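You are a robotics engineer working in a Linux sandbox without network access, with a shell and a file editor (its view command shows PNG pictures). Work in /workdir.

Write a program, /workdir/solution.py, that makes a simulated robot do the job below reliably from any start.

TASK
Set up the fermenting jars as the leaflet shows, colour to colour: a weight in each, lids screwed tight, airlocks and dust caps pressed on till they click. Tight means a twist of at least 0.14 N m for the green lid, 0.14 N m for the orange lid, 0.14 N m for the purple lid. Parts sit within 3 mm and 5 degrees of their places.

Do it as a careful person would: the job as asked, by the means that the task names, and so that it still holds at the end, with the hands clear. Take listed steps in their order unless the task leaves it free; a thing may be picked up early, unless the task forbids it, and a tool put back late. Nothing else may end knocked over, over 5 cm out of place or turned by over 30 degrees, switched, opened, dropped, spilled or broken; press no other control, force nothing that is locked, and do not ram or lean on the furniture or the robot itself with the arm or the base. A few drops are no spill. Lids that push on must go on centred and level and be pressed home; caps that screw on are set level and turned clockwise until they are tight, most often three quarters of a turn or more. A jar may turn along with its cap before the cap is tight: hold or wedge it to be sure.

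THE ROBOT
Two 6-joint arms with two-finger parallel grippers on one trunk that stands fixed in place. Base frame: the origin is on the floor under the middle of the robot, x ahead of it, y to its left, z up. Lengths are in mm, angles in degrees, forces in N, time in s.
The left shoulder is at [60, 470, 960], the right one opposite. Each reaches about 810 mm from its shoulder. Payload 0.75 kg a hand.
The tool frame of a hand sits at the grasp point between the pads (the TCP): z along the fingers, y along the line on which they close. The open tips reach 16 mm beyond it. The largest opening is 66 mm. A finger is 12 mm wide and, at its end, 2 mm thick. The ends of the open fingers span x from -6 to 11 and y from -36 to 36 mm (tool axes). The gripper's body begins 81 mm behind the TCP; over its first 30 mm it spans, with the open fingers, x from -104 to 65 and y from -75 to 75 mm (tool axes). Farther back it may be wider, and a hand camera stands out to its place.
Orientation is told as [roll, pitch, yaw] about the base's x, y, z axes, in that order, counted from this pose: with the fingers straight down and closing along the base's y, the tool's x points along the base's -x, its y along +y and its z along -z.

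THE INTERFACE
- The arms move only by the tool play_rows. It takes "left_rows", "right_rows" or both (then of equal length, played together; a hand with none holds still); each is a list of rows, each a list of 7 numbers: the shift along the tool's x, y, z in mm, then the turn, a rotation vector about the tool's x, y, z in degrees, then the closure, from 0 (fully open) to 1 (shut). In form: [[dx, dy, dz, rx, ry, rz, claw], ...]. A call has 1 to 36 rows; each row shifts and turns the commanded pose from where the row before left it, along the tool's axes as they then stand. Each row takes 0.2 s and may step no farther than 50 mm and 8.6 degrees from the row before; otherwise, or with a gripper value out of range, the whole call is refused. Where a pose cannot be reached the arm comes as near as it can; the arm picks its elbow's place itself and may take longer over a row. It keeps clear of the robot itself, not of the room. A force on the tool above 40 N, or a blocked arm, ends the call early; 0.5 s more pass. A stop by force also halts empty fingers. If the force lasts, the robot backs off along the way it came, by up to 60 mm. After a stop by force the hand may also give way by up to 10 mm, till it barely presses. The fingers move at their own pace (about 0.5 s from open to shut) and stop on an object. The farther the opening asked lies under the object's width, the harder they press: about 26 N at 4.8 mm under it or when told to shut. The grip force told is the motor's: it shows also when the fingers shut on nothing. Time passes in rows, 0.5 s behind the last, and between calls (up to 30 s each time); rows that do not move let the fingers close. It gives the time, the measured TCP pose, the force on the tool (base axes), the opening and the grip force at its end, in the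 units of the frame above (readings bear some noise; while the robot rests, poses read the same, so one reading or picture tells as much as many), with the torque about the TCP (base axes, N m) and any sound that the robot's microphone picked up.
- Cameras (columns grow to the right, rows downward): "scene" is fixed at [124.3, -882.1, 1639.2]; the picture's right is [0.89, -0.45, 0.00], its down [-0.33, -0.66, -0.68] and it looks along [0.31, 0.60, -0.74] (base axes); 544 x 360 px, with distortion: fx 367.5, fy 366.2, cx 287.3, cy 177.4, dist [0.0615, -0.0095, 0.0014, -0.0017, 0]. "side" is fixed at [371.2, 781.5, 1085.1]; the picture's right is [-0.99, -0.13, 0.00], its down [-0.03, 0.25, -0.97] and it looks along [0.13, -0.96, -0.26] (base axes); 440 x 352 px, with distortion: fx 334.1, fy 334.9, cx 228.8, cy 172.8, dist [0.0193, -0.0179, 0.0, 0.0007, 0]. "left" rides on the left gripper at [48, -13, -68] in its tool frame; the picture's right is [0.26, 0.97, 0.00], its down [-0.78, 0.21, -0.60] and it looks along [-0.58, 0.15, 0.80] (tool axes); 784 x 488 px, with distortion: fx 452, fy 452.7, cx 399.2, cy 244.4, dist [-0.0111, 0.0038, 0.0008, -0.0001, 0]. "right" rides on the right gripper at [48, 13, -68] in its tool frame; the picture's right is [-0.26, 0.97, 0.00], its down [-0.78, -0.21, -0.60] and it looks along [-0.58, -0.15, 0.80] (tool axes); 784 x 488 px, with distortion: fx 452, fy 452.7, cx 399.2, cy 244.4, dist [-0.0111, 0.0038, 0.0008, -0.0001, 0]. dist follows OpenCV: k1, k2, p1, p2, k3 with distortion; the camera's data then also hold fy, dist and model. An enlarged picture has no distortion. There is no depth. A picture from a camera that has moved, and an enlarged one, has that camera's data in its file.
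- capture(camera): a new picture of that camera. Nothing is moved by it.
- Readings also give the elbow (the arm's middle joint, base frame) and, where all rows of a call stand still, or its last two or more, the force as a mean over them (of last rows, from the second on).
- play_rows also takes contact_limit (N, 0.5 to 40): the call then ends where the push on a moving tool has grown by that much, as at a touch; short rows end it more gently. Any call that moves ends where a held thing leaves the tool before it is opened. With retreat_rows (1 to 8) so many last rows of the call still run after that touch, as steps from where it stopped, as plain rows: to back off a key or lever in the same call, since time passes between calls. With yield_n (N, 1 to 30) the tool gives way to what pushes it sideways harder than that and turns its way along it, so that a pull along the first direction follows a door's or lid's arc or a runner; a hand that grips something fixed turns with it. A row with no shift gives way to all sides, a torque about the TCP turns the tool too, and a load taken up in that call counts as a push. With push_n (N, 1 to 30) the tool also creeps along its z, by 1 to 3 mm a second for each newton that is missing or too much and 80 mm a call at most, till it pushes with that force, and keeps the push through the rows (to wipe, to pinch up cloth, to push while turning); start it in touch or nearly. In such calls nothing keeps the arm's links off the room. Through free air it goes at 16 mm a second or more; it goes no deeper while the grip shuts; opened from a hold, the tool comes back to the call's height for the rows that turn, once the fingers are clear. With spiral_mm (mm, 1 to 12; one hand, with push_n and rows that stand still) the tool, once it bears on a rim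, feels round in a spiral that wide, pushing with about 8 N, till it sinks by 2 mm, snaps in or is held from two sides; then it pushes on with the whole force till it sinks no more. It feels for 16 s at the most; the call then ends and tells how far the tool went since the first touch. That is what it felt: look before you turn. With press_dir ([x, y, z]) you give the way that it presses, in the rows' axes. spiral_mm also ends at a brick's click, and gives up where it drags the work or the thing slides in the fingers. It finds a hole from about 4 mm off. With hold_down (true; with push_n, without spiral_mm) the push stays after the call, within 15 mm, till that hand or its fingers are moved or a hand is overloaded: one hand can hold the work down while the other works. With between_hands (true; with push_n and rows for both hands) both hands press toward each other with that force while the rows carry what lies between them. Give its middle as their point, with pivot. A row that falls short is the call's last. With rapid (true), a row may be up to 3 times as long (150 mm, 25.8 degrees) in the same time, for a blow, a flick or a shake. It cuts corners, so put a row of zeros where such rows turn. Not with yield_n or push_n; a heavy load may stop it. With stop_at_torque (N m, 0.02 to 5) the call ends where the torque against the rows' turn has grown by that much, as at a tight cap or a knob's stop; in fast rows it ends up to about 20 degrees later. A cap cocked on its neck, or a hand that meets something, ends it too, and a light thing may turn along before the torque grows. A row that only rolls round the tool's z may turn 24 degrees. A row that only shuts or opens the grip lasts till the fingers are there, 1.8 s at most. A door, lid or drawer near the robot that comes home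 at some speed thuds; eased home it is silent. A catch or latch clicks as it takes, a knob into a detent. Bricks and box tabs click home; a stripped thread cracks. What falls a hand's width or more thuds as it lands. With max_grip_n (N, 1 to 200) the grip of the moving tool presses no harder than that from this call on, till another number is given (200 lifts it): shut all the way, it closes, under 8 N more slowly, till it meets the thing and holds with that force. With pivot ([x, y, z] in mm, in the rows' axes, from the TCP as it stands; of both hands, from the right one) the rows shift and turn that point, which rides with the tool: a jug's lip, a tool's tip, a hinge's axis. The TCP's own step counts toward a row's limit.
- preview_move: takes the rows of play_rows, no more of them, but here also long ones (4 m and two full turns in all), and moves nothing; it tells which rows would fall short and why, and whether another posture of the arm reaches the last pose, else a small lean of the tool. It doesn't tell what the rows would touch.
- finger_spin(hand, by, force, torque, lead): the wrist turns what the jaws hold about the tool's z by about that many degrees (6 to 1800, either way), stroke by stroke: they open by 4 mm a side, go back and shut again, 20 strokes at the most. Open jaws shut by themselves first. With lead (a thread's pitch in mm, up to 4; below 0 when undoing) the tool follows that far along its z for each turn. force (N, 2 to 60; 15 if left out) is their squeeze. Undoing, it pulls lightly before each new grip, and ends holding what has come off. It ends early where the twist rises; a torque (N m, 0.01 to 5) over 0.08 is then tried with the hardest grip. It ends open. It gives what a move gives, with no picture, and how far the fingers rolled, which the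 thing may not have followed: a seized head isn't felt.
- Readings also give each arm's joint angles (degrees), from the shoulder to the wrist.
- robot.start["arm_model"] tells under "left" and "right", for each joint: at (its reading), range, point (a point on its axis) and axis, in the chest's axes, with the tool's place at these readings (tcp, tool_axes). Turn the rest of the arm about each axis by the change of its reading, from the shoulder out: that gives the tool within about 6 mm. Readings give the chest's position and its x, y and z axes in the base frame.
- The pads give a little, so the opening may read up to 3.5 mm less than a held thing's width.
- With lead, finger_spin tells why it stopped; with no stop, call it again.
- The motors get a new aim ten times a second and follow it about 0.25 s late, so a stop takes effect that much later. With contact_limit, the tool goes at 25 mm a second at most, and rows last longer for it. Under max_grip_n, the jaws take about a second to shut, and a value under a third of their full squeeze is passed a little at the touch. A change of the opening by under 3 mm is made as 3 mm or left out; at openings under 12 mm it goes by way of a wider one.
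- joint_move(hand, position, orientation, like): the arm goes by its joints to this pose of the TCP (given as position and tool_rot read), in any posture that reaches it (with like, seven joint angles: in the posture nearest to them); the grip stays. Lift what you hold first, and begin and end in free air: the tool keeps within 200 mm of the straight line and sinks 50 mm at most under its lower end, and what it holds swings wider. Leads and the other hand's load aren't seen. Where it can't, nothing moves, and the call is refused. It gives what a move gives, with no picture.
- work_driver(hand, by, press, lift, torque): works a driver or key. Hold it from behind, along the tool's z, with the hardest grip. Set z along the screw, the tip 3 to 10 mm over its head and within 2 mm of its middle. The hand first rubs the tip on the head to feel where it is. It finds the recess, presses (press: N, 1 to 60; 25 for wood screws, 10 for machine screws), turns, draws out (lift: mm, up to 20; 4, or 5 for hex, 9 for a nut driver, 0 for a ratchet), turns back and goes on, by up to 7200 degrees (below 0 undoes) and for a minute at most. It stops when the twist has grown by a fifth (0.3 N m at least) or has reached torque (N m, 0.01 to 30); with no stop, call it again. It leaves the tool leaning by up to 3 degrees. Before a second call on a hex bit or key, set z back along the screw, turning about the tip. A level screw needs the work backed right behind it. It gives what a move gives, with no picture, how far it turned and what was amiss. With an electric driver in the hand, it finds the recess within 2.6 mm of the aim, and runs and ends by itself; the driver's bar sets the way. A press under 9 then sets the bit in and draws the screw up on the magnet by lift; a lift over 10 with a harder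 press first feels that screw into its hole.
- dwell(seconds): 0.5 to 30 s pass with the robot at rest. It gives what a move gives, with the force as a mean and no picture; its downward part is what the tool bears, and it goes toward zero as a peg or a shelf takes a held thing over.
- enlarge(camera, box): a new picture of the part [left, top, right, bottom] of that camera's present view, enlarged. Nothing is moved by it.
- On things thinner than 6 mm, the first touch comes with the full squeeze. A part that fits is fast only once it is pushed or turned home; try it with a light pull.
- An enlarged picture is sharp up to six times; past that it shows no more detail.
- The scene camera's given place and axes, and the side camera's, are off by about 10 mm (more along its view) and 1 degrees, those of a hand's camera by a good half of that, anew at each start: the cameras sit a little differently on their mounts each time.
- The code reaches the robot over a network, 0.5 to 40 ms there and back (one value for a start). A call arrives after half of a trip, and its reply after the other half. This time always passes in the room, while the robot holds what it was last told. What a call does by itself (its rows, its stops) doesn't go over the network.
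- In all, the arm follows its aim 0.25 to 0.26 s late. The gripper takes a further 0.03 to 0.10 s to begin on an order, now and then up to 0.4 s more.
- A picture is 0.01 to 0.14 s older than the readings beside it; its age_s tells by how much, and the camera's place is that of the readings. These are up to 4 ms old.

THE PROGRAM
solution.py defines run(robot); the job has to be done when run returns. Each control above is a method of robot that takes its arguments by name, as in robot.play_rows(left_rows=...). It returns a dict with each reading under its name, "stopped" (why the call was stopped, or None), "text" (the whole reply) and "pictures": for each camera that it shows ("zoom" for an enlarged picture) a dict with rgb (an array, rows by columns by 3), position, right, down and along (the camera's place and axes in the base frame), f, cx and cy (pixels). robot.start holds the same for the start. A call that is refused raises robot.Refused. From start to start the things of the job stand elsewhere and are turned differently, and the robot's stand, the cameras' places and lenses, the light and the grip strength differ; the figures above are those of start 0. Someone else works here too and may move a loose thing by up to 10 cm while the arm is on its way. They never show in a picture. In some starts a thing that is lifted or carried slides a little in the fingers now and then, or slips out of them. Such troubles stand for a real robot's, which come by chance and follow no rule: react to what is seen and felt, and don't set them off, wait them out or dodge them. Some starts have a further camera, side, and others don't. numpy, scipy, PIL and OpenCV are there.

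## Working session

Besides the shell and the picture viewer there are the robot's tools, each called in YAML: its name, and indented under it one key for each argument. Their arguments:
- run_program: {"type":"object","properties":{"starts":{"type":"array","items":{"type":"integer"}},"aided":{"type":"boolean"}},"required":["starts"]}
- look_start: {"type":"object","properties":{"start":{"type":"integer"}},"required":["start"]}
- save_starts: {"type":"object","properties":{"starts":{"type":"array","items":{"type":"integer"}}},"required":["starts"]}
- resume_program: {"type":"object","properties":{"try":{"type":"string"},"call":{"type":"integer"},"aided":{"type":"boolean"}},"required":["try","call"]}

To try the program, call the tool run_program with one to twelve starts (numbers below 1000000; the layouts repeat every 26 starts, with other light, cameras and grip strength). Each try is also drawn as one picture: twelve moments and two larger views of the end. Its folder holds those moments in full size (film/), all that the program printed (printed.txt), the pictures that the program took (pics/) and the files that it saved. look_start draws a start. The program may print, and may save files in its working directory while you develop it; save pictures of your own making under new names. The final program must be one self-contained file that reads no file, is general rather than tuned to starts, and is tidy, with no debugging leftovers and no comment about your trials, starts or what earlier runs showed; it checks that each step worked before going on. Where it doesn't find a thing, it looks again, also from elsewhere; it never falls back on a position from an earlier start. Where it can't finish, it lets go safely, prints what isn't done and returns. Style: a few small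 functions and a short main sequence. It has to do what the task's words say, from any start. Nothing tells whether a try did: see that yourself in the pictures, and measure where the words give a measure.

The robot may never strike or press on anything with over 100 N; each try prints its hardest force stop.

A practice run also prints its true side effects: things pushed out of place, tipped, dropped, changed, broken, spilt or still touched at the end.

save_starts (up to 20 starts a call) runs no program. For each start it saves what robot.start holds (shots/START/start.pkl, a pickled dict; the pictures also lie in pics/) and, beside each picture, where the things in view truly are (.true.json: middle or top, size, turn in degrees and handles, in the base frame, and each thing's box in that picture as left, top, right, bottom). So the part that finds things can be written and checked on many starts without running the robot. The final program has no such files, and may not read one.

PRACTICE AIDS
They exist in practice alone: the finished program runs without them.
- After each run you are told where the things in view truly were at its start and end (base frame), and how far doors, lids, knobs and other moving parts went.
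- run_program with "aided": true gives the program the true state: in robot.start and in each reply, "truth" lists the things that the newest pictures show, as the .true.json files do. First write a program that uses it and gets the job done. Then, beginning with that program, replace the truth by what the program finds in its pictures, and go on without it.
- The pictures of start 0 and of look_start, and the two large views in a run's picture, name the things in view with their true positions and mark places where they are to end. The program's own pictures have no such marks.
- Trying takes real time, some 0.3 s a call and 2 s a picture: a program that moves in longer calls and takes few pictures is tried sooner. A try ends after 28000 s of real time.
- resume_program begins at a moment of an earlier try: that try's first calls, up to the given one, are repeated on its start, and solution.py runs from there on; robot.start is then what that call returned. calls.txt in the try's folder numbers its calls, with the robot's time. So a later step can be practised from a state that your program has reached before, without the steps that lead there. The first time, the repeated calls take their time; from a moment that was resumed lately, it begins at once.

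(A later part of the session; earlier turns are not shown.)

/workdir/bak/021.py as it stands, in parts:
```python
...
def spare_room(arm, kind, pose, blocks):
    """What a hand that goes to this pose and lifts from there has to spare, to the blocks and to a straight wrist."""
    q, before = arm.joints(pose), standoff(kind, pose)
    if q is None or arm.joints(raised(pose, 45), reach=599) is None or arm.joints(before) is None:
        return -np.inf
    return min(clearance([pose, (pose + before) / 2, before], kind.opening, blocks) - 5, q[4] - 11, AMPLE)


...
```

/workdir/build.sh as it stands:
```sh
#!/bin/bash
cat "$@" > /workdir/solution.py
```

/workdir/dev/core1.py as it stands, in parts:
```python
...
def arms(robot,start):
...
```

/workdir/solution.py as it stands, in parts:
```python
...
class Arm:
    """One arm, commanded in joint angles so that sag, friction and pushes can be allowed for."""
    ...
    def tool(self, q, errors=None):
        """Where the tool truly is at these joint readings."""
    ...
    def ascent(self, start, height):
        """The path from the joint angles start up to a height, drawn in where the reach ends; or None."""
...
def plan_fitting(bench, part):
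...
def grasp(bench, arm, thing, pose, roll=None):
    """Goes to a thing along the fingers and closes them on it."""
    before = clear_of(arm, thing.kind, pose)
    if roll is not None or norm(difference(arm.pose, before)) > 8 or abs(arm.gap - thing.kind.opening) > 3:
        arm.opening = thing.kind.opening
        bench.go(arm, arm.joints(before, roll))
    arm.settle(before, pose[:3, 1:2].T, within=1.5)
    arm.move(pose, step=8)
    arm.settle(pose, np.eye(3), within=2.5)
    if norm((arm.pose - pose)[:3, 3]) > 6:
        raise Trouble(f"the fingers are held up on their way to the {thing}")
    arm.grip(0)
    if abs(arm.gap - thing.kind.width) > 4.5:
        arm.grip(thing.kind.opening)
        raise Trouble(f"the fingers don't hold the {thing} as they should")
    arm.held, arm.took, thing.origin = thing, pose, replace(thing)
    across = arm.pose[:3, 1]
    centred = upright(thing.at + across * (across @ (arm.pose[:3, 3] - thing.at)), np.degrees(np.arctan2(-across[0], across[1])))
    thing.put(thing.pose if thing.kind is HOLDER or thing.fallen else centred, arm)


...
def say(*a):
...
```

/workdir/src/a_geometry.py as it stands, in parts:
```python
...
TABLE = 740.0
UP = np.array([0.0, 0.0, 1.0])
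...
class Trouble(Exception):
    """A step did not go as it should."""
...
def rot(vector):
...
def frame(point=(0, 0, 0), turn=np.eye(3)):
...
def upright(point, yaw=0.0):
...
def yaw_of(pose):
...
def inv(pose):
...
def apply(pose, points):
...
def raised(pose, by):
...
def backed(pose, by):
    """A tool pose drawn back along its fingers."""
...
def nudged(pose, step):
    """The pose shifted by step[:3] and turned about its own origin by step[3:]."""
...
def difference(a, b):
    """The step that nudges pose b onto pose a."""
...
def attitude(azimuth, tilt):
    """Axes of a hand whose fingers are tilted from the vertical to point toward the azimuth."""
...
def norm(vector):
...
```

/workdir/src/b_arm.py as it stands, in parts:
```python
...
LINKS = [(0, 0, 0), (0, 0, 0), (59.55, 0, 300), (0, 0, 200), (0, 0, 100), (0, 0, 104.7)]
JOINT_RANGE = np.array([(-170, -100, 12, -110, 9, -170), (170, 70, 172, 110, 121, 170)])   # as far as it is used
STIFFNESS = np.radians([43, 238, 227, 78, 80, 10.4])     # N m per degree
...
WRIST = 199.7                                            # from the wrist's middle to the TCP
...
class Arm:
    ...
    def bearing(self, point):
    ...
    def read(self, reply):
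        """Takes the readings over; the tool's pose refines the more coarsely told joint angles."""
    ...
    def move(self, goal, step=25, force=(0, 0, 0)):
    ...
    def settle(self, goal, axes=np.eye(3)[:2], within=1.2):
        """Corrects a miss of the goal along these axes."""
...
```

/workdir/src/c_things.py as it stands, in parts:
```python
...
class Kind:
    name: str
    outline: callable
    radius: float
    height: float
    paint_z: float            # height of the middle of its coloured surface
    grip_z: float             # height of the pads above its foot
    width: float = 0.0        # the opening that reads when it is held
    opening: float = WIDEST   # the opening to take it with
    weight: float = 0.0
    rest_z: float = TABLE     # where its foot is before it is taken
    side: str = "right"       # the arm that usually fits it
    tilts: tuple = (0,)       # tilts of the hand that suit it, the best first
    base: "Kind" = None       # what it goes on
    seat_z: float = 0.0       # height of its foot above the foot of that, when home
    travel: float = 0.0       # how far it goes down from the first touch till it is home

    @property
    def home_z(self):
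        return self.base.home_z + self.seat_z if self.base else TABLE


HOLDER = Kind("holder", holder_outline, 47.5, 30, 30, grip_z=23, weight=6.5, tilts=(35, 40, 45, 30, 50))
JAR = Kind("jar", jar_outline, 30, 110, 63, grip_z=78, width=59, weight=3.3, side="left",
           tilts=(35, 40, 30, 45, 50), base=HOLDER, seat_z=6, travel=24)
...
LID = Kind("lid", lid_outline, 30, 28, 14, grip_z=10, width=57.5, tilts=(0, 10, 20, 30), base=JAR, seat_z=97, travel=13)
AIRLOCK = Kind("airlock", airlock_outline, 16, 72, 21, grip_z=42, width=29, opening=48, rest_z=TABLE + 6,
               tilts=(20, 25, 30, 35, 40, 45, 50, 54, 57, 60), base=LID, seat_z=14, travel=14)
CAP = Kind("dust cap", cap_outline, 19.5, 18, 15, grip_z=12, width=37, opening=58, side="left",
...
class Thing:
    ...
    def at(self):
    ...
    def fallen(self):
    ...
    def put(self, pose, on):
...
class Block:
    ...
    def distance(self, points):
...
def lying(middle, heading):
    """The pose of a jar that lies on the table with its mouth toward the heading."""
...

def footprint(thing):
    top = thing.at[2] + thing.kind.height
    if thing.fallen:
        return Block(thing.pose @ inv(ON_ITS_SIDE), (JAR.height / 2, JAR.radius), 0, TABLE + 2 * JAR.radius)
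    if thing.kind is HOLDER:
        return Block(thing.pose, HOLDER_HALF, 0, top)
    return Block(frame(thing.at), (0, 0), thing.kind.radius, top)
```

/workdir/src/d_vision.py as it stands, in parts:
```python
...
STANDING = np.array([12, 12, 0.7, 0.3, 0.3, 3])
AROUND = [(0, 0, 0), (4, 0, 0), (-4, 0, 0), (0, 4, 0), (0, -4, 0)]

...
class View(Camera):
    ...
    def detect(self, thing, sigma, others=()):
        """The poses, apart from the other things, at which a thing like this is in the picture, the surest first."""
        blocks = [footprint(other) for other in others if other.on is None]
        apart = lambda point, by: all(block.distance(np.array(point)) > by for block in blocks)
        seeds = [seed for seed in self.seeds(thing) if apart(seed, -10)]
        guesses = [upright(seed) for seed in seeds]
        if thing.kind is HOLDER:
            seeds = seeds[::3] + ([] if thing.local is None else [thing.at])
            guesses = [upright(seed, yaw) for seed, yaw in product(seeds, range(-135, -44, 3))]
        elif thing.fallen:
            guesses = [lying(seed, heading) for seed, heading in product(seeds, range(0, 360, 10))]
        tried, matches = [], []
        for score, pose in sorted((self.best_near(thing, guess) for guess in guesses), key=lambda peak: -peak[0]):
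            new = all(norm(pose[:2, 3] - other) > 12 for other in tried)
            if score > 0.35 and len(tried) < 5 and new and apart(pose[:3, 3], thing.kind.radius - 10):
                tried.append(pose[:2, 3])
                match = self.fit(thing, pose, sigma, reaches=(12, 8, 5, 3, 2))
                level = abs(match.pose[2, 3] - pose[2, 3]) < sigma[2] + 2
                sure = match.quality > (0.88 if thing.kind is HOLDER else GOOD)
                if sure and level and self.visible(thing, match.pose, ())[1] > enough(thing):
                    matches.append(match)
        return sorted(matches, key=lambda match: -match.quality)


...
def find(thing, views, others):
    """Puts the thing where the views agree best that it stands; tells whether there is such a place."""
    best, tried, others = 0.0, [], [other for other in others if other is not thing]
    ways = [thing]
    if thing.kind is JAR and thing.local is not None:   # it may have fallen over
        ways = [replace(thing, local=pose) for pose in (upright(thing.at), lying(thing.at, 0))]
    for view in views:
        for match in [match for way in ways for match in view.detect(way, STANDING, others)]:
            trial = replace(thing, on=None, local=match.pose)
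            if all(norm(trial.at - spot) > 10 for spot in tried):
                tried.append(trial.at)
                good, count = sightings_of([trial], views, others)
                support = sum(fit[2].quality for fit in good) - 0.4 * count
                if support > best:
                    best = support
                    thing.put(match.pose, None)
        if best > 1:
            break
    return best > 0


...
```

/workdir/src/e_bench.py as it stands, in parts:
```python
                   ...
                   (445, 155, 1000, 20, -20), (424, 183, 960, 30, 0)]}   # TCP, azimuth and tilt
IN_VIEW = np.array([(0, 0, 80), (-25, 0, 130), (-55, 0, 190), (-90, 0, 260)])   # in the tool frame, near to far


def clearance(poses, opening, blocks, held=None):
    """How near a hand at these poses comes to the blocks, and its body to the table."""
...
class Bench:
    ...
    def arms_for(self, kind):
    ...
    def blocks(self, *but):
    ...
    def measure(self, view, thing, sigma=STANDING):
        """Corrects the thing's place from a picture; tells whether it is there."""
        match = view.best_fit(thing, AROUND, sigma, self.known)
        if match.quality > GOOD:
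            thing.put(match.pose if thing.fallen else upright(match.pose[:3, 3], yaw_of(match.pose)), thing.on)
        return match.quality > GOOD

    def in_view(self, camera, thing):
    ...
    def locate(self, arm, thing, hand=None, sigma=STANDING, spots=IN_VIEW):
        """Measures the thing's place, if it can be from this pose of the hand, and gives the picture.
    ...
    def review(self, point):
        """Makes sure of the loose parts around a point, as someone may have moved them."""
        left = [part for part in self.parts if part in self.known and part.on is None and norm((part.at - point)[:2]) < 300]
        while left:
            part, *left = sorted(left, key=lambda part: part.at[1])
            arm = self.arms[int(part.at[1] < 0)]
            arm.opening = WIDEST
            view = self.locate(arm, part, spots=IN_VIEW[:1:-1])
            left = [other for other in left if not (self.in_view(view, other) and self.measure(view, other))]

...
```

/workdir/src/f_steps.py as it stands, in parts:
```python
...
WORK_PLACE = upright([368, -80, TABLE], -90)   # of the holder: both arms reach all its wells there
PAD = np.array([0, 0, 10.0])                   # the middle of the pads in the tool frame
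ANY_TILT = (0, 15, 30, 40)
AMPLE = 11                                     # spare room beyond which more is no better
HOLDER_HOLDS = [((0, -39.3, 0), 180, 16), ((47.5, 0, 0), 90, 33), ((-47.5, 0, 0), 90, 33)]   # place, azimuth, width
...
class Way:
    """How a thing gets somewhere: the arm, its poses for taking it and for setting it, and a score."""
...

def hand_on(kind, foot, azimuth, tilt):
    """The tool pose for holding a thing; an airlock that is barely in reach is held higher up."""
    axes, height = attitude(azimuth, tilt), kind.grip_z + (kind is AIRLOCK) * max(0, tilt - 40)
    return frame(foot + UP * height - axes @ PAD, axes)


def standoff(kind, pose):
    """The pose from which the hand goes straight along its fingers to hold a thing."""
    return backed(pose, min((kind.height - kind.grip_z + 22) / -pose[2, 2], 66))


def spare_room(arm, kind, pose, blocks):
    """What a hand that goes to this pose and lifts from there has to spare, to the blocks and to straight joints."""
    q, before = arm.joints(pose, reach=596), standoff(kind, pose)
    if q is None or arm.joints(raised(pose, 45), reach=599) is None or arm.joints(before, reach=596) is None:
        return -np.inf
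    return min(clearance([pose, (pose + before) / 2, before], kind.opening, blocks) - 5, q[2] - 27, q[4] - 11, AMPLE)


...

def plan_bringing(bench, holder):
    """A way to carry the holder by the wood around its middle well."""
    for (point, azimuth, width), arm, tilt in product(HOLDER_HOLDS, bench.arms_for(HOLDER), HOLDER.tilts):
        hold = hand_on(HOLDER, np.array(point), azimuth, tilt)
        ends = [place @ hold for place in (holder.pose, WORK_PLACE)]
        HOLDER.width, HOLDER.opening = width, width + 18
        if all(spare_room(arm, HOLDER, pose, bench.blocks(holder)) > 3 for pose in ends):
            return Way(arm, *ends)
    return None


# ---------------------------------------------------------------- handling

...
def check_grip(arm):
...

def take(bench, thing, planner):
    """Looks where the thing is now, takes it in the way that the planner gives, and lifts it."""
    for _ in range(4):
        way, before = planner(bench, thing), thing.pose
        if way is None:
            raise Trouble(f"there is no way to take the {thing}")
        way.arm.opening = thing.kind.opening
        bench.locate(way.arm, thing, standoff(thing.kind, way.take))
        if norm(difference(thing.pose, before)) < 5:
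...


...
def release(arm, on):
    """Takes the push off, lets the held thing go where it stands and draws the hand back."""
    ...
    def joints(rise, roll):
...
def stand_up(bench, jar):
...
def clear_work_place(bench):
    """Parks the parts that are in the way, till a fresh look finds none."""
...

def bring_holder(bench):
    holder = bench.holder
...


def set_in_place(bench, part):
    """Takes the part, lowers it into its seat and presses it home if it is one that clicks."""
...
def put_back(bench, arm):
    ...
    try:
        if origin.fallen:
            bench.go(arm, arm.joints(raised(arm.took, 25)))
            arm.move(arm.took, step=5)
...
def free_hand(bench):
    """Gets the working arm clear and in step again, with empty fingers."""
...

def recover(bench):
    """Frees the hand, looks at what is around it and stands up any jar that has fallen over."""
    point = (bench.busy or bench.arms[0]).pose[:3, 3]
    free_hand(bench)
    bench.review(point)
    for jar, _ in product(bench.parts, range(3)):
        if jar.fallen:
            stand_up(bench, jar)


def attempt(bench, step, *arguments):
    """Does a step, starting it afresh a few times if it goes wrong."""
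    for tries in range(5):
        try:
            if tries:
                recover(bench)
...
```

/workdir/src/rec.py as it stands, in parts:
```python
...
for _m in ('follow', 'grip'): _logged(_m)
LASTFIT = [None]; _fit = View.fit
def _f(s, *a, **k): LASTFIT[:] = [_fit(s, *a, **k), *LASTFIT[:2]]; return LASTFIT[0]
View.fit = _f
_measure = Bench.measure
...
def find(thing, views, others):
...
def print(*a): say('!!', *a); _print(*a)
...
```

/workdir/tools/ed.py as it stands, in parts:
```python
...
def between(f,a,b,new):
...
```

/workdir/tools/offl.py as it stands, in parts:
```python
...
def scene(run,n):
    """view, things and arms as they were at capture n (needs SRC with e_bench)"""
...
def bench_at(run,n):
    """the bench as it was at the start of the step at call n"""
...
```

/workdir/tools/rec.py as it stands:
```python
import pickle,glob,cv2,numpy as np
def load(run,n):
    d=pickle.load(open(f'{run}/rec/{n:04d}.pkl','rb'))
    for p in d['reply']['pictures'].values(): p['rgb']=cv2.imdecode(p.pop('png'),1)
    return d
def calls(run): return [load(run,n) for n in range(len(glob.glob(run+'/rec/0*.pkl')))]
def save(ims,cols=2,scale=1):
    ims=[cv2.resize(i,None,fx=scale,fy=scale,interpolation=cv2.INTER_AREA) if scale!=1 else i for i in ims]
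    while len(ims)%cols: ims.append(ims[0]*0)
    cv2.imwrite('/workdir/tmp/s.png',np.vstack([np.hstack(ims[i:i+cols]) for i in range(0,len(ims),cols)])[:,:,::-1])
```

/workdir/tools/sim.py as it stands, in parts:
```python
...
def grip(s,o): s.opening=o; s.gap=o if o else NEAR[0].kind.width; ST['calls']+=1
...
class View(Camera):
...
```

```bash
cd /workdir && python3 - <<'E'
import sys; sys.path.insert(0,'tools'); from ed import *
# airlock reach
sub(B,"(-170, -100, 12, -110, 9, -170), (170, 70, 172, 110, 121, 170)","(-170, -100, 12, -135, 9, -170), (170, 70, 172, 135, 121, 170)")
sub(C,"45, 50, 54, 57, 60), base=LID","45, 50, 54, 57, 60, 63, 66, 70), base=LID")
sub(F,"kind.grip_z + (kind is AIRLOCK) * max(0, tilt - 40)","kind.grip_z + (kind is AIRLOCK) * np.clip(tilt - 40, 0, 20)")
sub(F,'''    q, before = arm.joints(pose, reach=596), standoff(kind, pose)
    if q is None or arm.joints(raised(pose, 45), reach=599) is None or arm.joints(before, reach=596) is None:''','''    q, before = arm.joints(pose), standoff(kind, pose)
    if q is None or arm.joints(raised(pose, 45), reach=600) is None or arm.joints(before, reach=596) is None:''')
# perched holder
sub(C,'''    @property
    def seat(self):''','''    @property
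    def perched(self):
        """Whether it is the holder, lying on something that it has dropped onto."""
        return self.kind is HOLDER and self.local is not None and self.at[2] > TABLE + 3.5

    @property
    def seat(self):''')
sub(C,'''def footprint(thing):''','''def perches(holder):
    """The poses, about its place, in which the holder may lie on small things."""
    leans = [(0, 0, 26), (0, 0, 18), (0, 4, 11), (0, -4, 11)] + [(roll, 0, 0.8 * abs(roll)) for roll in (-27, -19, -11, 11, 19, 27)]
    return [upright([holder.at[0] + ahead, holder.at[1], TABLE + z], yaw_of(holder.pose) + turn) @ frame(turn=rot([roll, pitch, 0]))
            for (roll, pitch, z), ahead, turn in product(leans, (-30, 30), range(-15, 16, 3))]


def footprint(thing):''')
sub(D,'''AROUND = ''','''ASKEW = np.array([12, 12, 10, 8, 4, 3])
AROUND = ''')
sub(D,'''        blocks = [footprint(other) for other in others if other.on is None]
        apart = lambda point, by: all(block.distance(np.array(point)) > by for block in blocks)
        seeds = [seed for seed in self.seeds(thing) if apart(seed, -10)]
        guesses = [upright(seed) for seed in seeds]
        if thing.kind is HOLDER:
''','''        blocks = [footprint(other) for other in others if other.on is None and not thing.perched]
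        apart = lambda point, by: all(block.distance(np.array(point)) > by for block in blocks)
        seeds = [seed for seed in self.seeds(thing) if apart(seed, -10)]
        guesses = [upright(seed) for seed in seeds]
        if thing.perched:
            guesses, sigma = perches(thing), ASKEW
        elif thing.kind is HOLDER:
''')
sub(D,'''            new = all(norm(pose[:2, 3] - other) > 12 for other in tried)
            if score > 0.35 and len(tried) < 5 and new and apart(pose[:3, 3], thing.kind.radius - 10):
                tried.append(pose[:2, 3])
''','''            new = all(norm(pose[:3, 3] - other) > 12 for other in tried)
            if score > 0.35 and len(tried) < 5 and new and apart(pose[:3, 3], thing.kind.radius - 10):
                tried.append(pose[:3, 3])
''')
sub(D,'''    ways = [thing]
    if thing.kind is JAR and thing.local is not None:   # it may have fallen over
        ways = [replace(thing, local=pose) for pose in (upright(thing.at), lying(thing.at, 0))]
''','''    ways = [thing]
    if thing.kind is JAR and thing.local is not None:   # it may have fallen over
        ways = [replace(thing, local=pose) for pose in (upright(thing.at), lying(thing.at, 0))]
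    elif thing.kind is HOLDER and thing.local is not None and not thing.bears:
        ways = [replace(thing, local=upright([*thing.at[:2], z], yaw_of(thing.pose))) for z in (TABLE, TABLE + 10)]
''')
sub(E,"thing.put(match.pose if thing.fallen else upright(","thing.put(match.pose if thing.fallen or thing.perched else upright(")
sub(E,"IN_VIEW = np.array([(0, 0, 80), (-25, 0, 130), (-55, 0, 190), (-90, 0, 260)])   # in the tool frame, near to far\n",
      "IN_VIEW = np.array([(0, 0, 80), (-25, 0, 130), (-55, 0, 190), (-90, 0, 260)])   # in the tool frame, near to far\nFROM_AFAR = IN_VIEW[:1:-1]\n")
sub(E,"view = self.locate(arm, part, spots=IN_VIEW[:1:-1])\n            left = [other for other in left if not (self.in_view(view, other) and self.measure(view, other))]",
      "with suppress(Trouble):   # it is looked for again in its turn\n                view = self.locate(arm, part, spots=FROM_AFAR)\n                left = [other for other in left if not (self.in_view(view, other) and self.measure(view, other))]")
sub(E,"spots=IN_VIEW[:1:-1]","spots=FROM_AFAR")
between(F,"def plan_bringing","# ---------------------------------------------------------------- handling",'''def plan_carrying(bench, holder, goal):
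    """A way to carry the holder by the wood around its middle well."""
    for (point, azimuth, width), arm, tilt in product(HOLDER_HOLDS, bench.arms_for(HOLDER), HOLDER.tilts):
        hold = hand_on(HOLDER, np.array(point), azimuth, tilt)
        ends = [place @ hold for place in (holder.pose, goal)]
        HOLDER.width, HOLDER.opening = width, width + 18
        if all(spare_room(arm, HOLDER, pose, bench.blocks(holder)) > 3 and arm.joints(raised(pose, CARRY_HEIGHT)) is not None
               for pose in ends):
            return Way(arm, *ends)
    return None


''')
sub(F,"ANY_TILT = (0, 15, 30, 40)\n","CARRY_HEIGHT = 58                              # of the holder: it clears the small parts even if it slides\nANY_TILT = (0, 15, 30, 40)\n")
sub(C,"weight=6.5, tilts=(35, 40, 45, 30, 50))","weight=6.5, tilts=(35, 40, 45, 30, 50, 20, 60))")
sub(F,"def take(bench, thing, planner):","def take(bench, thing, planner, *arguments):")
sub(F,"way, before = planner(bench, thing), thing.pose","way, before = planner(bench, thing, *arguments), thing.pose")
between(F,"def bring_holder","def set_in_place",'''def carry_holder(bench, goal):
    holder = bench.holder
    arm = take(bench, holder, plan_carrying, goal).arm
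    if bench.holder_place is None:
        bench.holder_place = holder.origin.pose
    start, end = (raised(place, CARRY_HEIGHT) for place in (holder.origin.pose, goal))
    detours = [nudged(start, difference(end, start) * part - [0, aside, 0, 0, 0, 0])
               for aside in range(0, 121, 20) for part in (0.5, 0.3, 0.15)]
    routes = [[place @ inv(holder.local) for place in (start, via, end)] for via in detours]
    swept = lambda route: [nudged(a, difference(b, a) * part) for a, b in zip(route, route[1:]) for part in np.linspace(0, 1, 9)]
    room = lambda route: min(clearance(swept(route), arm.gap, bench.blocks(holder), holder), 15)
    for pose in max(routes, key=room):
        arm.move(pose, step=12)
        check_grip(arm)
    pose = goal @ inv(holder.local)
    arm.move(pose, step=6)
    arm.settle(raised(pose, arm.pose[2, 3] - pose[2, 3]), within=3)   # having slid, it comes down early
    release(arm, None)
    bench.locate(arm, holder, arm.pose)
    if holder.perched or norm(holder.at - goal[:3, 3]) > 12:
        raise Trouble("the holder doesn't stand where it was set down")


def bring_holder(bench):
    clear_work_place(bench)
    carry_holder(bench, WORK_PLACE)


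''')
sub(F,"        if origin.fallen:\n","        if origin.fallen or origin.kind is HOLDER:\n")
between(F,"def recover","def attempt",'''def recover(bench):
    """Frees the hand, looks at what is around it and rights a holder or a jar that has fallen."""
    point, holder = (bench.busy or bench.arms[0]).pose[:3, 3], bench.holder
    free_hand(bench)
    if holder.origin and not holder.bears:
        bench.locate(bench.arms[1], holder, spots=FROM_AFAR)
        if holder.perched:
            carry_holder(bench, bench.holder_place)
    bench.review(point)
    for jar, _ in product(bench.parts, range(3)):
        if jar.fallen:
            stand_up(bench, jar)


''')
sub(F,"for tries in range(5):","for tries in range(6):")
# recorder: log the chosen fit
sub('rec','''LASTFIT = [None]; _fit = View.fit
def _f(s, *a, **k): LASTFIT[:] = [_fit(s, *a, **k), *LASTFIT[:2]]; return LASTFIT[0]
View.fit = _f''','''LASTFIT = [None]; _fit = View.best_fit
def _f(s, *a, **k): LASTFIT[:] = [_fit(s, *a, **k)]; return LASTFIT[0]
View.best_fit = _f''')
E
cat > tmp/d12.py <<'E'
import sys; sys.path.insert(0,'/workdir/tools')
exec(open('/workdir/tools/offl.py').read())
import re
run='/workdir/runs/025_start94'
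ns=[int(m[1]) for l in open(run+'/log.txt') if (m:=re.match(r' #(\d+) SEE',l))]; ns=sorted({n for n in range(228,617) if load(run,n)['name']=='capture'})
for n in ns[:40]:
    b,arm,v=scene(run,n); h=b.holder
    if not b.in_view(v,h): continue
    t0=time.time(); at=h.at; m=b.measure(v,h); ok=m or find(h,[v],b.known)
    print(n,arm.side,at.round(),'measure',m,ok,apply(v.G@h.pose,UP*15).round(1),round(yaw_of(v.G@h.pose),1),'tilt',np.degrees(h.pose[2,:2]).round(1),f'{time.time()-t0:.0f}s',[(t['centre'],t['yaw'],t['tilt']) for t in v.truth if 'holder' in t['name']])
E
python3 tmp/d12.py
```

```text
237 right [ 543. -109.  740.] measure False True [ 572.6 -113.2  763.8] -75.1 tilt [-3.6 -0.1] 2s [([573.0, -113.0, 764.0], -75.0, 3)]
240 right [ 543. -109.  740.] measure False True [ 573.  -112.9  764.2] -75.3 tilt [-3.5 -0. ] 3s [([573.0, -113.0, 764.0], -75.0, 3)]
243 right [ 543. -109.  740.] measure False True [ 572.8 -113.1  764.3] -75.4 tilt [-3.4 -0.3] 3s [([573.0, -113.0, 764.0], -75.0, 3)]
248 left [ 543. -109.  740.] measure False True [ 572.9 -112.3  763.8] -75.3 tilt [-3.7 -0.1] 3s [([573.0, -113.0, 764.0], -75.0, 3)]
253 right [ 543. -109.  740.] measure False False [ 543.8 -105.2  755. ] -74.3 tilt [0. 0.] 2s [([573.0, -113.0, 764.0], -75.0, 3)]
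256 right [ 543. -109.  740.] measure False True [ 572.4 -113.3  764.3] -75.3 tilt [-3.6 -0.2] 3s [([573.0, -113.0, 764.0], -75.0, 3)]
259 right [ 543. -109.  740.] measure False True [ 572.4 -113.   764.4] -75.3 tilt [-3.5 -0.5] 3s [([573.0, -113.0, 764.0], -75.0, 3)]
262 right [ 543. -109.  740.] measure False True [ 573.3 -112.8  763.4] -75.3 tilt [-3.5 -0.1] 3s [([573.0, -113.0, 764.0], -75.0, 3)]
265 right [ 543. -109.  740.] measure False True [ 573.1 -112.9  763.9] -75.3 tilt [-3.5 -0.3] 3s [([573.0, -113.0, 764.0], -75.0, 3)]
270 left [ 543. -109.  740.] measure False True [ 572.9 -112.1  763.5] -75.3 tilt [-3.7 -0.1] 3s [([573.0, -113.0, 764.0], -75.0, 3)]
273 left [ 543. -109.  740.] measure False True [ 572.9 -112.2  763.3] -75.3 tilt [-3.8 -0.1] 3s [([573.0, -113.0, 764.0], -75.0, 3)]
276 left [ 543. -109.  740.] measure False False [ 543.8 -105.2  755. ] -74.3 tilt [0. 0.] 3s [([573.0, -113.0, 764.0], -75.0, 3)]
279 left [ 543. -109.  740.] measure False True [ 572.7 -112.7  763.6] -75.3 tilt [-3.7 -0. ] 3s [([573.0, -113.0, 764.0], -75.0, 3)]
282 left [ 543. -109.  740.] measure False True [ 572.9 -112.7  763.4] -75.4 tilt [-3.7 -0.2] 3s [([573.0, -113.0, 764.0], -75.0, 3)]
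287 right [ 543. -109.  740.] measure False True [ 573.2 -112.6  763.6] -75.3 tilt [-3.5 -0.3] 3s [([573.0, -113.0, 764.0], -75.0, 3)]
292 left [ 543. -109.  740.] measure False False [ 543.8 -105.2  755. ] -74.3 tilt [0. 0.] 2s [([573.0, -113.0, 764.0], -75.0, 3)]
300 right [ 543. -109.  740.] measure False True [ 573.  -113.1  763.7] -75.3 tilt [-3.5  0.1] 2s [([573.0, -113.0, 764.0], -75.0, 3)]
308 left [ 543. -109.  740.] measure False False [ 543.8 -105.2  755. ] -74.3 tilt [0. 0.] 1s [([573.0, -113.0, 764.0], -75.0, 3)]
323 right [ 543. -109.  740.] measure False True [ 572.4 -112.9  764. ] -75.3 tilt [-3.5 -0.4] 2s [([573.0, -113.0, 764.0], -75.0, 3)]
326 right [ 543. -109.  740.] measure False False [ 543.8 -105.2  755. ] -74.3 tilt [0. 0.] 2s [([573.0, -113.0, 764.0], -75.0, 3)]
352 right [ 543. -109.  740.] measure False False [ 543.8 -105.2  755. ] -74.3 tilt [0. 0.] 2s [([573.0, -113.0, 764.0], -75.0, 3)]
378 right [ 543. -109.  740.] measure False True [ 572.6 -113.6  764.1] -75.3 tilt [-3.6 -0.2] 2s [([573.0, -113.0, 764.0], -75.0, 3)]
```

```bash
cd /workdir && python3 tools/slips.py '02[1234]' 2>&1 | cut -c1-420
```

```text
021_start1 
021_start12 #79 beetroot jar -8 tilt1 g59 z768.0; #98 carrot jar -6 tilt0 g59 z774.0; #163 pickle weight -5 tilt0 g14 z864.0
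021_start21 
021_start33 
021_start50 
021_start6 #102 beetroot jar -6 tilt0 g59 z779.0
022_start50 
023_start1 #516 purple dust cap -7 tilt3 g37 z945.0
023_start12 #181 pickle weight -5 tilt0 g14 z873.0; #496 purple dust cap -10 tilt3 g37 z946.0
023_start21 
023_start29 #157 carrot jar -55 tilt0 g0 z740.0
023_start33 #226 pickle weight -6 tilt1 g14 z853.0; #342 orange lid -7 tilt1 g57 z868.0
023_start44 #173 carrot jar -104 tilt90 g0 z732.0
023_start50 #521 purple dust cap -6 tilt0 g38 z961.0
023_start6 #136 beetroot jar -6 tilt1 g60 z783.0
024_start55 #514 purple dust cap -5 tilt0 g37 z947.0
024_start57 
024_start60 
024_start61 
024_start63 #210 pickle weight -6 tilt0 g14 z871.0; #539 purple dust cap -6 tilt1 g38 z982.0
024_start65 
024_start67 
024_start69 #210 pickle weight -6 tilt1 g14 z775.0; #489 purple airlock -7 tilt0 g29 z902.0; #515 purple dust cap -6 tilt0 g37 z946.0
024_start71 
024_start72 
024_start74 #112 beetroot jar -8 tilt0 g59 z787.0; #155 cabbage jar -32 tilt2 g50 z748.0
024_start76 #535 purple dust cap -7 tilt1 g37 z982.0
```

```bash
cd /workdir && python3 - <<'E'
import sys; sys.path.insert(0,'tools'); from ed import *
sub(F,'''    if bench.holder_place is None:
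        bench.holder_place = holder.origin.pose
''','')
sub(F,'''    arm.held, arm.took, thing.origin = thing, pose, replace(thing)
''','''    arm.held, arm.took, thing.origin = thing, pose, replace(thing)
    if thing.kind is HOLDER and bench.holder_place is None:
        bench.holder_place = thing.pose
''')
E
cat > src/hooks.py <<'E'

# ---- development only: drops things on purpose, to practise the recovery
PLACES = {(630,-124):0,(600,-42):1,(592,-162):2,(613,-135):3,(626,-133):4,(574,-119):5,(631,-133):6,(570,-121):7,(566,-145):8,(601,-60):9,(627,-67):10,(634,-170):11,(587,-74):12,(625,-124):13,(608,-51):14,(601,-128):15,(626,-140):16,(633,-148):17,(622,-60):18,(575,-134):19,(583,-46):20,(600,-125):21,(632,-162):22,(626,-128):23,(561,-150):24,(599,-166):25}
TESTS = eval(open('/workdir/tmp/tests.txt').read()) if 0 else __TESTS__
TODO = []; _follow2 = Arm.follow; BUSY = [False]; COUNT = {}
def _drop(arm, why):
    say('** DROP', arm.held, why, arm.pose[:3, 3]); BUSY[0] = True
    arm.grip(min(66, arm.held.kind.width + 14)); arm.grip(0); BUSY[0] = False
    raise Trouble('dropped on purpose')
def follow(arm, path, force=(0, 0, 0), rest=2):
    t = arm.held
    if t and TODO and not BUSY[0] and len(path) > 1:
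        kind, colour, when, arg = TODO[0]
        if t.kind.name == kind and colour in (None, t.colour) and not t.origin.fallen and (t.kind is HOLDER or B[0].holder_place is not None):
            end = arm.tool(path[-1]); far = norm((end - arm.pose)[:2, 3]) > 40; lift = not far and end[2, 3] > arm.pose[2, 3] + 20
            if when == 'x' and far:
                xs = [(arm.tool(q) @ t.local)[0, 3] for q in path]
                if xs[-1] < arg:
                    TODO.pop(0); _follow2(arm, path[:int(np.argmax(np.array(xs) < arg)) + 1]); _drop(arm, when)
            elif when == 'lift' and lift:
                TODO.pop(0); _follow2(arm, path)
                if arg is not None:
                    BUSY[0] = True; axis = arm.pose[:3, :3] @ np.array(arg, float); arm.move(nudged(arm.pose, np.r_[0, 0, 10, axis]))
                _drop(arm, when)
            elif when == 'way' and far:
                TODO.pop(0); _follow2(arm, path[:max(1, int(len(path) * arg))]); _drop(arm, when)
    return _follow2(arm, path, force, rest)
Arm.follow = follow
_run2 = run
def run(robot):
    c = [t['centre'] for t in robot.start['truth'] if 'holder' in t['name']][0]
    TODO[:] = TESTS.get(PLACES[min(PLACES, key=lambda p: abs(p[0] - c[0]) + abs(p[1] - c[1]))], []); say('tests', TODO)
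    return _run2(robot)
E
cat > tools/mkh.sh <<'E'
# mkh.sh 'TESTS dict': dev build with the drop hooks
cd /workdir; ./mk.sh dev >/dev/null; python3 - "$1" <<'P'
import sys
s=open('/workdir/src/hooks.py').read().replace("eval(open('/workdir/tmp/tests.txt').read()) if 0 else __TESTS__",sys.argv[1]); open('/workdir/solution.py','a').write(s)
P
python3 -m py_compile solution.py && wc -l solution.py
E
(python3 tools/sim.py 10 16 18 6 14 > tmp/a.txt 2>&1 & python3 tools/sim.py 8 15 19 11 22 > tmp/b.txt 2>&1; wait); cat tmp/a.txt tmp/b.txt | cut -c1-200
cat > tmp/d13.py <<'E'
import sys; sys.path.insert(0,'/workdir/tools')
exec(open('/workdir/tools/offl.py').read())
b=bench_at('025_start88',463); part=[p for p in b.parts if p.kind is AIRLOCK and not p.done][0]; arm=b.arms[1]; at=part.at
for d in range(0,22,3):
    part.local=upright(at+d*rot(UP*15)[:,0]); w=plan_fitting(b,part)
    print(round(norm(part.at[:2]-(60,-470))),None if w is None else (round(np.degrees(np.arccos(-w.take[2,2]))),arm.joints(w.take).round(),arm.joints(raised(w.take,40)).round(),arm.joints(w.put).round(),round(w.score,1), arm.ascent(arm.joints(standoff(AIRLOCK,w.take)),1000) is not None))
E
python3 tmp/d13.py
```

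```text
10 ok 21s {'calls': 356, 'rows': 2934, 'pics': 66} ['park ww 44', 'holder w16 right', 'weight for the green jar by left']
16 ok 29s {'calls': 405, 'rows': 3230, 'pics': 74} ['park ww 21', 'park ww 17', 'park pd 72', 'park od 24', 'holder w33 right']
18 ok 22s {'calls': 389, 'rows': 3074, 'pics': 71} ['park ww 15', 'park ww 42', 'park pl 77', 'holder w16 right', 'weight for the green jar by left']
6 ok 26s {'calls': 392, 'rows': 3142, 'pics': 69} ['park pl 42', 'park pd 38', 'park od 115', 'holder w33 right']
14 ok 17s {'calls': 362, 'rows': 2860, 'pics': 68} ['park ww 25', 'park pl 72', 'holder w33 right', 'weight for the green jar by left']
8 ok 21s {'calls': 379, 'rows': 3061, 'pics': 69} ['park ww 63', 'park pl 36', 'park od 176', 'holder w16 right', 'weight for the green jar by left']
15 ok 27s {'calls': 390, 'rows': 3150, 'pics': 71} ['park ww 40', 'park od 57', 'park gd 36', 'holder w16 right']
19 ok 26s {'calls': 374, 'rows': 3036, 'pics': 70} ['park ww 85', 'park od 32', 'holder w16 right']
11 ok 28s {'calls': 393, 'rows': 3093, 'pics': 71} ['park ww 93', 'park pd 55', 'park od 90', 'holder w16 right']
22 ok 17s {'calls': 390, 'rows': 3099, 'pics': 71} ['park ww 12', 'park pd 12', 'park od 127', 'holder w16 right']
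765 (63, array([ 18.,  70.,  41., -59.,  15.,  68.]), array([ 18.,  65.,  43., -49.,  17.,  57.]), array([  57.,    5.,  138., -122.,   38.,  148.]), np.float64(-5.9), True)
768 None
771 None
774 None
777 None
780 None
783 None
786 None
```

```bash
cd /workdir && cat > tmp/d14.py <<'E'
import sys; sys.path.insert(0,'/workdir/tools')
exec(open('/workdir/tools/offl.py').read())
b=bench_at('025_start88',463); part=[p for p in b.parts if p.kind is AIRLOCK and not p.done][0]; arm=b.arms[1]; at=part.at
f=lambda q:'x' if q is None else f"{q[1]:.0f},{q[2]:.0f},{q[3]:.0f},{q[4]:.0f}"
for d in (0,6,12):
  foot=at+d*rot(UP*15)[:,0]; print('d',d)
  for tilt in (60,63,66,70,75):
    out=[]
    for turn in (-20,-15,-10,10):
        pose=hand_on(AIRLOCK,foot,arm.bearing(foot)+turn,tilt); before=standoff(AIRLOCK,pose)
        w=norm((backed(pose,WRIST)-nudged(arm.shoulder,arm.errors[6:12]))[:3,3])
        out.append(f"{turn}:w{w:.0f} {f(arm.joints(pose))} up {f(arm.joints(raised(pose,45)))} bef {f(arm.joints(before))}")
    print('  ',tilt,' | '.join(out))
E
python3 tmp/d14.py
```

```text
d 0
   60 -20:w600 x up 70,29,-45,34 bef 55,62,-75,27 | -15:w593 x up 67,36,-42,27 bef 53,65,-80,21 | -10:w589 x up 65,39,-35,21 bef 52,68,-87,14 | 10:w589 x up 65,39,37,21 bef 52,68,89,14
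   63 -20:w596 x up 69,34,-55,30 bef 55,64,-88,27 | -15:w589 x up 66,40,-54,23 bef 54,68,-97,21 | -10:w585 70,41,-59,15 up 64,43,-48,17 bef 52,70,-110,16 | 10:w585 70,41,61,15 up 64,43,50,17 bef 52,70,113,16
   66 -20:w592 x up 68,38,-66,28 bef 56,66,-99,29 | -15:w586 x up 65,43,-68,21 bef 54,70,-110,23 | -10:w581 69,44,-82,14 up 64,46,-67,15 bef 53,72,-126,19 | 10:w581 69,44,84,14 up 64,46,70,15 bef 53,72,129,19
   70 -20:w589 x up 68,41,-81,27 bef 57,68,-111,32 | -15:w583 x up 65,46,-88,21 bef 55,72,-124,28 | -10:w578 70,46,-111,15 up 64,49,-98,15 bef x | 10:w577 70,46,113,15 up 64,49,100,15 bef x
   75 -20:w587 x up 68,43,-99,28 bef 59,69,-122,37 | -15:w580 x up 66,48,-110,23 bef 57,73,-134,34 | -10:w575 x up 64,51,-126,18 bef x | 10:w575 x up 64,51,128,18 bef x
d 6
   60 -20:w605 x up x bef 57,59,-73,27 | -15:w599 x up 70,30,-38,29 bef 55,63,-77,21 | -10:w595 x up 68,34,-31,24 bef 53,66,-81,14 | 10:w595 x up 68,34,33,23 bef 53,66,84,14
   63 -20:w602 x up x bef 57,61,-85,27 | -15:w595 x up 68,35,-49,25 bef 55,65,-93,21 | -10:w591 x up 66,39,-43,19 bef 54,68,-106,15 | 10:w591 x up 66,39,45,19 bef 54,68,108,15
   66 -20:w598 x up x bef 57,63,-96,28 | -15:w592 x up 68,38,-62,22 bef 55,67,-108,23 | -10:w587 x up 66,42,-60,16 bef 54,70,-123,18 | 10:w587 x up 66,42,62,16 bef 54,70,126,18
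   70 -20:w595 x up 70,36,-76,27 bef 58,65,-109,31 | -15:w588 x up 67,42,-82,21 bef 56,69,-122,27 | -10:w583 x up 66,45,-89,14 bef x | 10:w583 x up 66,45,92,14 bef x
   75 -20:w593 x up x bef 60,67,-120,36 | -15:w586 x up 68,44,-105,22 bef 58,71,-133,33 | -10:w581 x up 66,47,-121,17 bef x | 10:w581 x up 66,48,123,17 bef x
d 12
   60 -20:w611 x up x bef 58,56,-70,28 | -15:w605 x up x bef 56,60,-73,21 | -10:w601 x up x bef 55,63,-76,15 | 10:w601 x up x bef 55,63,78,15
   63 -20:w608 x up x bef 58,59,-82,27 | -15:w601 x up x bef 56,63,-90,21 | -10:w597 x up 69,33,-37,21 bef 55,66,-101,15 | 10:w596 x up 69,33,39,21 bef 55,66,103,15
   66 -20:w604 x up x bef 58,61,-94,28 | -15:w598 x up x bef 56,65,-105,23 | -10:w593 x up 68,37,-52,17 bef 55,68,-120,18 | 10:w593 x up 68,37,54,17 bef 55,68,122,18
   70 -20:w601 x up x bef 59,63,-107,31 | -15:w594 x up 69,37,-76,21 bef 57,67,-120,26 | -10:w589 x up 68,41,-80,15 bef x | 10:w589 x up 68,41,83,14 bef x
   75 -20:w599 x up x bef 61,64,-119,35 | -15:w592 x up 70,40,-100,22 bef 59,68,-132,32 | -10:w587 x up 68,44,-114,16 bef x | 10:w587 x up 68,44,117,16 bef x
```

```bash
cd /workdir && python3 - <<'E'
import sys; sys.path.insert(0,'tools'); from ed import *
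sub(B,"(-170, -100, 12, -135, 9, -170), (170, 70, 172, 135, 121, 170)","(-170, -100, 12, -145, 9, -170), (170, 70, 172, 145, 121, 170)")
sub(C,"45, 50, 54, 57, 60, 63, 66, 70), base=LID","45, 50, 54, 57, 60, 63, 65, 67, 70), base=LID")
between(F,"def hand_on","def standoff",'''def hand_on(kind, foot, azimuth, tilt):
    """The tool pose for holding a thing; an airlock that is barely in reach is held higher up, nearer the fingertips."""
    axes, (higher, nearer) = attitude(azimuth, tilt), (kind is AIRLOCK) * np.clip([tilt - 40, (tilt - 61) / 3], 0, [22, 3])
    return frame(foot + UP * (kind.grip_z + higher) - axes @ (PAD + UP * nearer), axes)


''')
sub(F,'''    return min(clearance([pose, (pose + before) / 2, before], kind.opening, blocks) - 5, q[2] - 27, q[4] - 11, AMPLE)''',
'''    joint_room = min(q[2] - 27, q[4] - 11, (140 - abs(q[3])) / 3)
    return min(clearance([pose, (pose + before) / 2, before], kind.opening, blocks) - 5, joint_room, AMPLE)''')
sub(F,"to the blocks and to straight joints","to the blocks and in its joints")
E
sed -i 's/range(0,22,3)/range(-12,10,1)/' tmp/d13.py; python3 tmp/d13.py
```

```text
753 (54, array([ 18.,  69.,  39., -28.,  24.,  37.]), array([ 18.,  64.,  40., -24.,  27.,  33.]), array([  55.,    3.,  134., -103.,   28.,  127.]), 3.3, True)
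754 (54, array([ 18.,  69.,  38., -28.,  24.,  36.]), array([ 18.,  65.,  39., -24.,  27.,  32.]), array([  55.,    3.,  134., -103.,   28.,  127.]), 3.3, True)
755 (54, array([ 12.,  69.,  37.,  29.,  24., -32.]), array([ 12.,  65.,  38.,  26.,  27., -28.]), array([  55.,    3.,  134., -103.,   28.,  127.]), np.float64(3.0), True)
756 (54, array([15., 68., 39.,  1., 20.,  2.]), array([15., 64., 40.,  1., 24.,  2.]), array([  55.,    3.,  134., -103.,   28.,  127.]), np.float64(2.2), True)
757 (54, array([15., 69., 38.,  1., 21.,  2.]), array([15., 64., 39.,  1., 24.,  2.]), array([  55.,    3.,  134., -103.,   28.,  127.]), np.float64(2.6), True)
758 (54, array([15., 69., 38.,  1., 21.,  2.]), array([15., 65., 38.,  1., 25.,  2.]), array([  55.,    3.,  134., -103.,   28.,  127.]), np.float64(3.0), True)
759 (54, array([15., 70., 37.,  1., 21.,  2.]), array([15., 65., 37.,  1., 25.,  2.]), array([  55.,    3.,  134., -103.,   28.,  127.]), np.float64(2.7), True)
760 (57, array([ 18.,  70.,  38., -33.,  21.,  42.]), array([ 18.,  65.,  39., -29.,  24.,  37.]), array([ 61.,   6., 131., -94.,  40., 129.]), np.float64(1.9), True)
761 (57, array([ 12.,  70.,  37.,  35.,  21., -38.]), array([ 12.,  66.,  38.,  30.,  24., -33.]), array([ 61.,   6., 131., -94.,  40., 129.]), np.float64(1.7), True)
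762 (60, array([ 18.,  69.,  40., -45.,  18.,  53.]), array([ 18.,  64.,  41., -37.,  20.,  46.]), array([ 62.,   6., 133., -99.,  43., 134.]), np.float64(-2.6), True)
763 (60, array([ 18.,  69.,  39., -44.,  18.,  52.]), array([ 18.,  65.,  41., -37.,  20.,  45.]), array([ 62.,   6., 133., -99.,  43., 134.]), np.float64(-2.3), True)
764 (60, array([ 18.,  70.,  39., -43.,  18.,  51.]), array([ 18.,  65.,  40., -36.,  21.,  44.]), array([ 62.,   6., 133., -99.,  43., 134.]), np.float64(-2.0), True)
765 (63, array([ 18.,  69.,  42., -59.,  15.,  68.]), array([ 18.,  64.,  43., -49.,  17.,  58.]), array([  62.,    7.,  134., -103.,   46.,  139.]), np.float64(-6.0), True)
766 (63, array([ 18.,  69.,  41., -58.,  16.,  66.]), array([ 18.,  65.,  43., -48.,  17.,  56.]), array([  62.,    7.,  134., -103.,   46.,  139.]), np.float64(-5.8), True)
767 (63, array([ 18.,  70.,  40., -57.,  16.,  65.]), array([ 18.,  65.,  42., -47.,  18.,  55.]), array([  62.,    7.,  134., -103.,   46.,  139.]), np.float64(-5.6), True)
768 (65, array([ 18.,  70.,  42., -70.,  15.,  79.]), array([ 18.,  65.,  44., -59.,  16.,  67.]), array([  63.,    8.,  134., -106.,   48.,  142.]), np.float64(-7.8), True)
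769 (65, array([ 18.,  70.,  41., -69.,  15.,  77.]), array([ 18.,  65.,  43., -58.,  16.,  66.]), array([  63.,    8.,  134., -106.,   48.,  142.]), np.float64(-7.7), True)
770 (70, array([  18.,   70.,   45., -107.,   15.,  115.]), array([ 18.,  65.,  47., -95.,  15., 103.]), array([ 68.,  14., 130., -97.,  61., 144.]), np.float64(-9.2), True)
771 None
772 None
773 None
774 None
```

```bash
cd /workdir && python3 - <<'E'
import sys; sys.path.insert(0,'tools'); from ed import *
sub(F,"joint_room = min(q[2] - 27, q[4] - 11, (140 - abs(q[3])) / 3)","joint_room = min((70 - q[1]) * 8, q[2] - 27, (140 - abs(q[3])) / 3, q[4] - 11)")
E
sed -i 's/range(-12,10,1)/range(-30,8,3)/' tmp/d13.py; python3 tmp/d13.py | cut -c1-160; bash tools/mkh.sh "{10:[('holder',None,'x',500)],16:[('holder',None,'x',470)],2:[('holder',None,'x',485)],5:[('holder',None,'x',430)],0:[('jar','purple','lift',(0,30,0))],3:[('jar','green','lift',(0,-28,0))],6:[('jar','orange','lift',(28,0,0))],9:[('jar','purple','lift',(-25,10,0))],12:[('weight',None,'lift',None),('lid',None,'lift',None),('dust cap',None,'lift',None)],13:[('weight',None,'way',0.35),('lid',None,'way',0.35),('dust cap',None,'way',0.35)],19:[('jar',None,'way',0.4),('airlock',None,'lift',None)],15:[('weight',None,'way',0.75),('lid',None,'way',0.75),('dust cap',None,'way',0.75)]}"
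```

```text
735 (45, array([15., 67., 39.,  1., 31.,  2.]), array([15., 63., 39.,  1., 35.,  2.]), array([ 53.,   3., 129., -73.,  23.,  97.]), 5.3, True)
738 (45, array([15., 68., 37.,  1., 32.,  2.]), array([15., 64., 37.,  1., 36.,  2.]), array([ 53.,   3., 129., -73.,  23.,  97.]), np.float64(5.0), True)
741 (50, array([15., 65., 44.,  1., 23.,  2.]), array([15., 61., 44.,  1., 26.,  2.]), array([ 54.,   3., 132., -91.,  25., 115.]), 4.3, True)
744 (50, array([15., 66., 42.,  1., 24.,  2.]), array([15., 62., 42.,  1., 27.,  2.]), array([ 54.,   3., 132., -91.,  25., 115.]), 4.3, True)
747 (50, array([15., 67., 39.,  1., 25.,  2.]), array([15., 63., 40.,  1., 29.,  2.]), array([ 54.,   3., 132., -91.,  25., 115.]), 4.3, True)
750 (50, array([15., 69., 37.,  1., 26.,  2.]), array([15., 65., 37.,  1., 30.,  2.]), array([ 54.,   3., 132., -91.,  25., 115.]), np.float64(4.0), True)
753 (54, array([ 18.,  69.,  39., -28.,  24.,  37.]), array([ 18.,  64.,  40., -24.,  27.,  33.]), array([  55.,    3.,  134., -103.,   28.,  127.]), 3.3, True)
756 (54, array([15., 68., 39.,  1., 20.,  2.]), array([15., 64., 40.,  1., 24.,  2.]), array([  55.,    3.,  134., -103.,   28.,  127.]), np.float64(2.2), True)
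759 (57, array([ 12.,  69.,  39.,  36.,  21., -39.]), array([ 12.,  65.,  40.,  31.,  24., -34.]), array([ 61.,   6., 131., -94.,  40., 129.]), np.float64(-1.9)
762 (60, array([ 18.,  69.,  40., -45.,  18.,  53.]), array([ 18.,  64.,  41., -37.,  20.,  46.]), array([ 62.,   6., 133., -99.,  43., 134.]), np.float64(-2.6)
765 (63, array([ 18.,  69.,  42., -59.,  15.,  68.]), array([ 18.,  64.,  43., -49.,  17.,  58.]), array([  62.,    7.,  134., -103.,   46.,  139.]), np.float64
768 (65, array([ 11.,  70.,  42.,  73.,  14., -75.]), array([ 11.,  65.,  44.,  61.,  16., -63.]), array([  63.,    8.,  134., -106.,   48.,  142.]), np.float64
771 None
1671 solution.py
```

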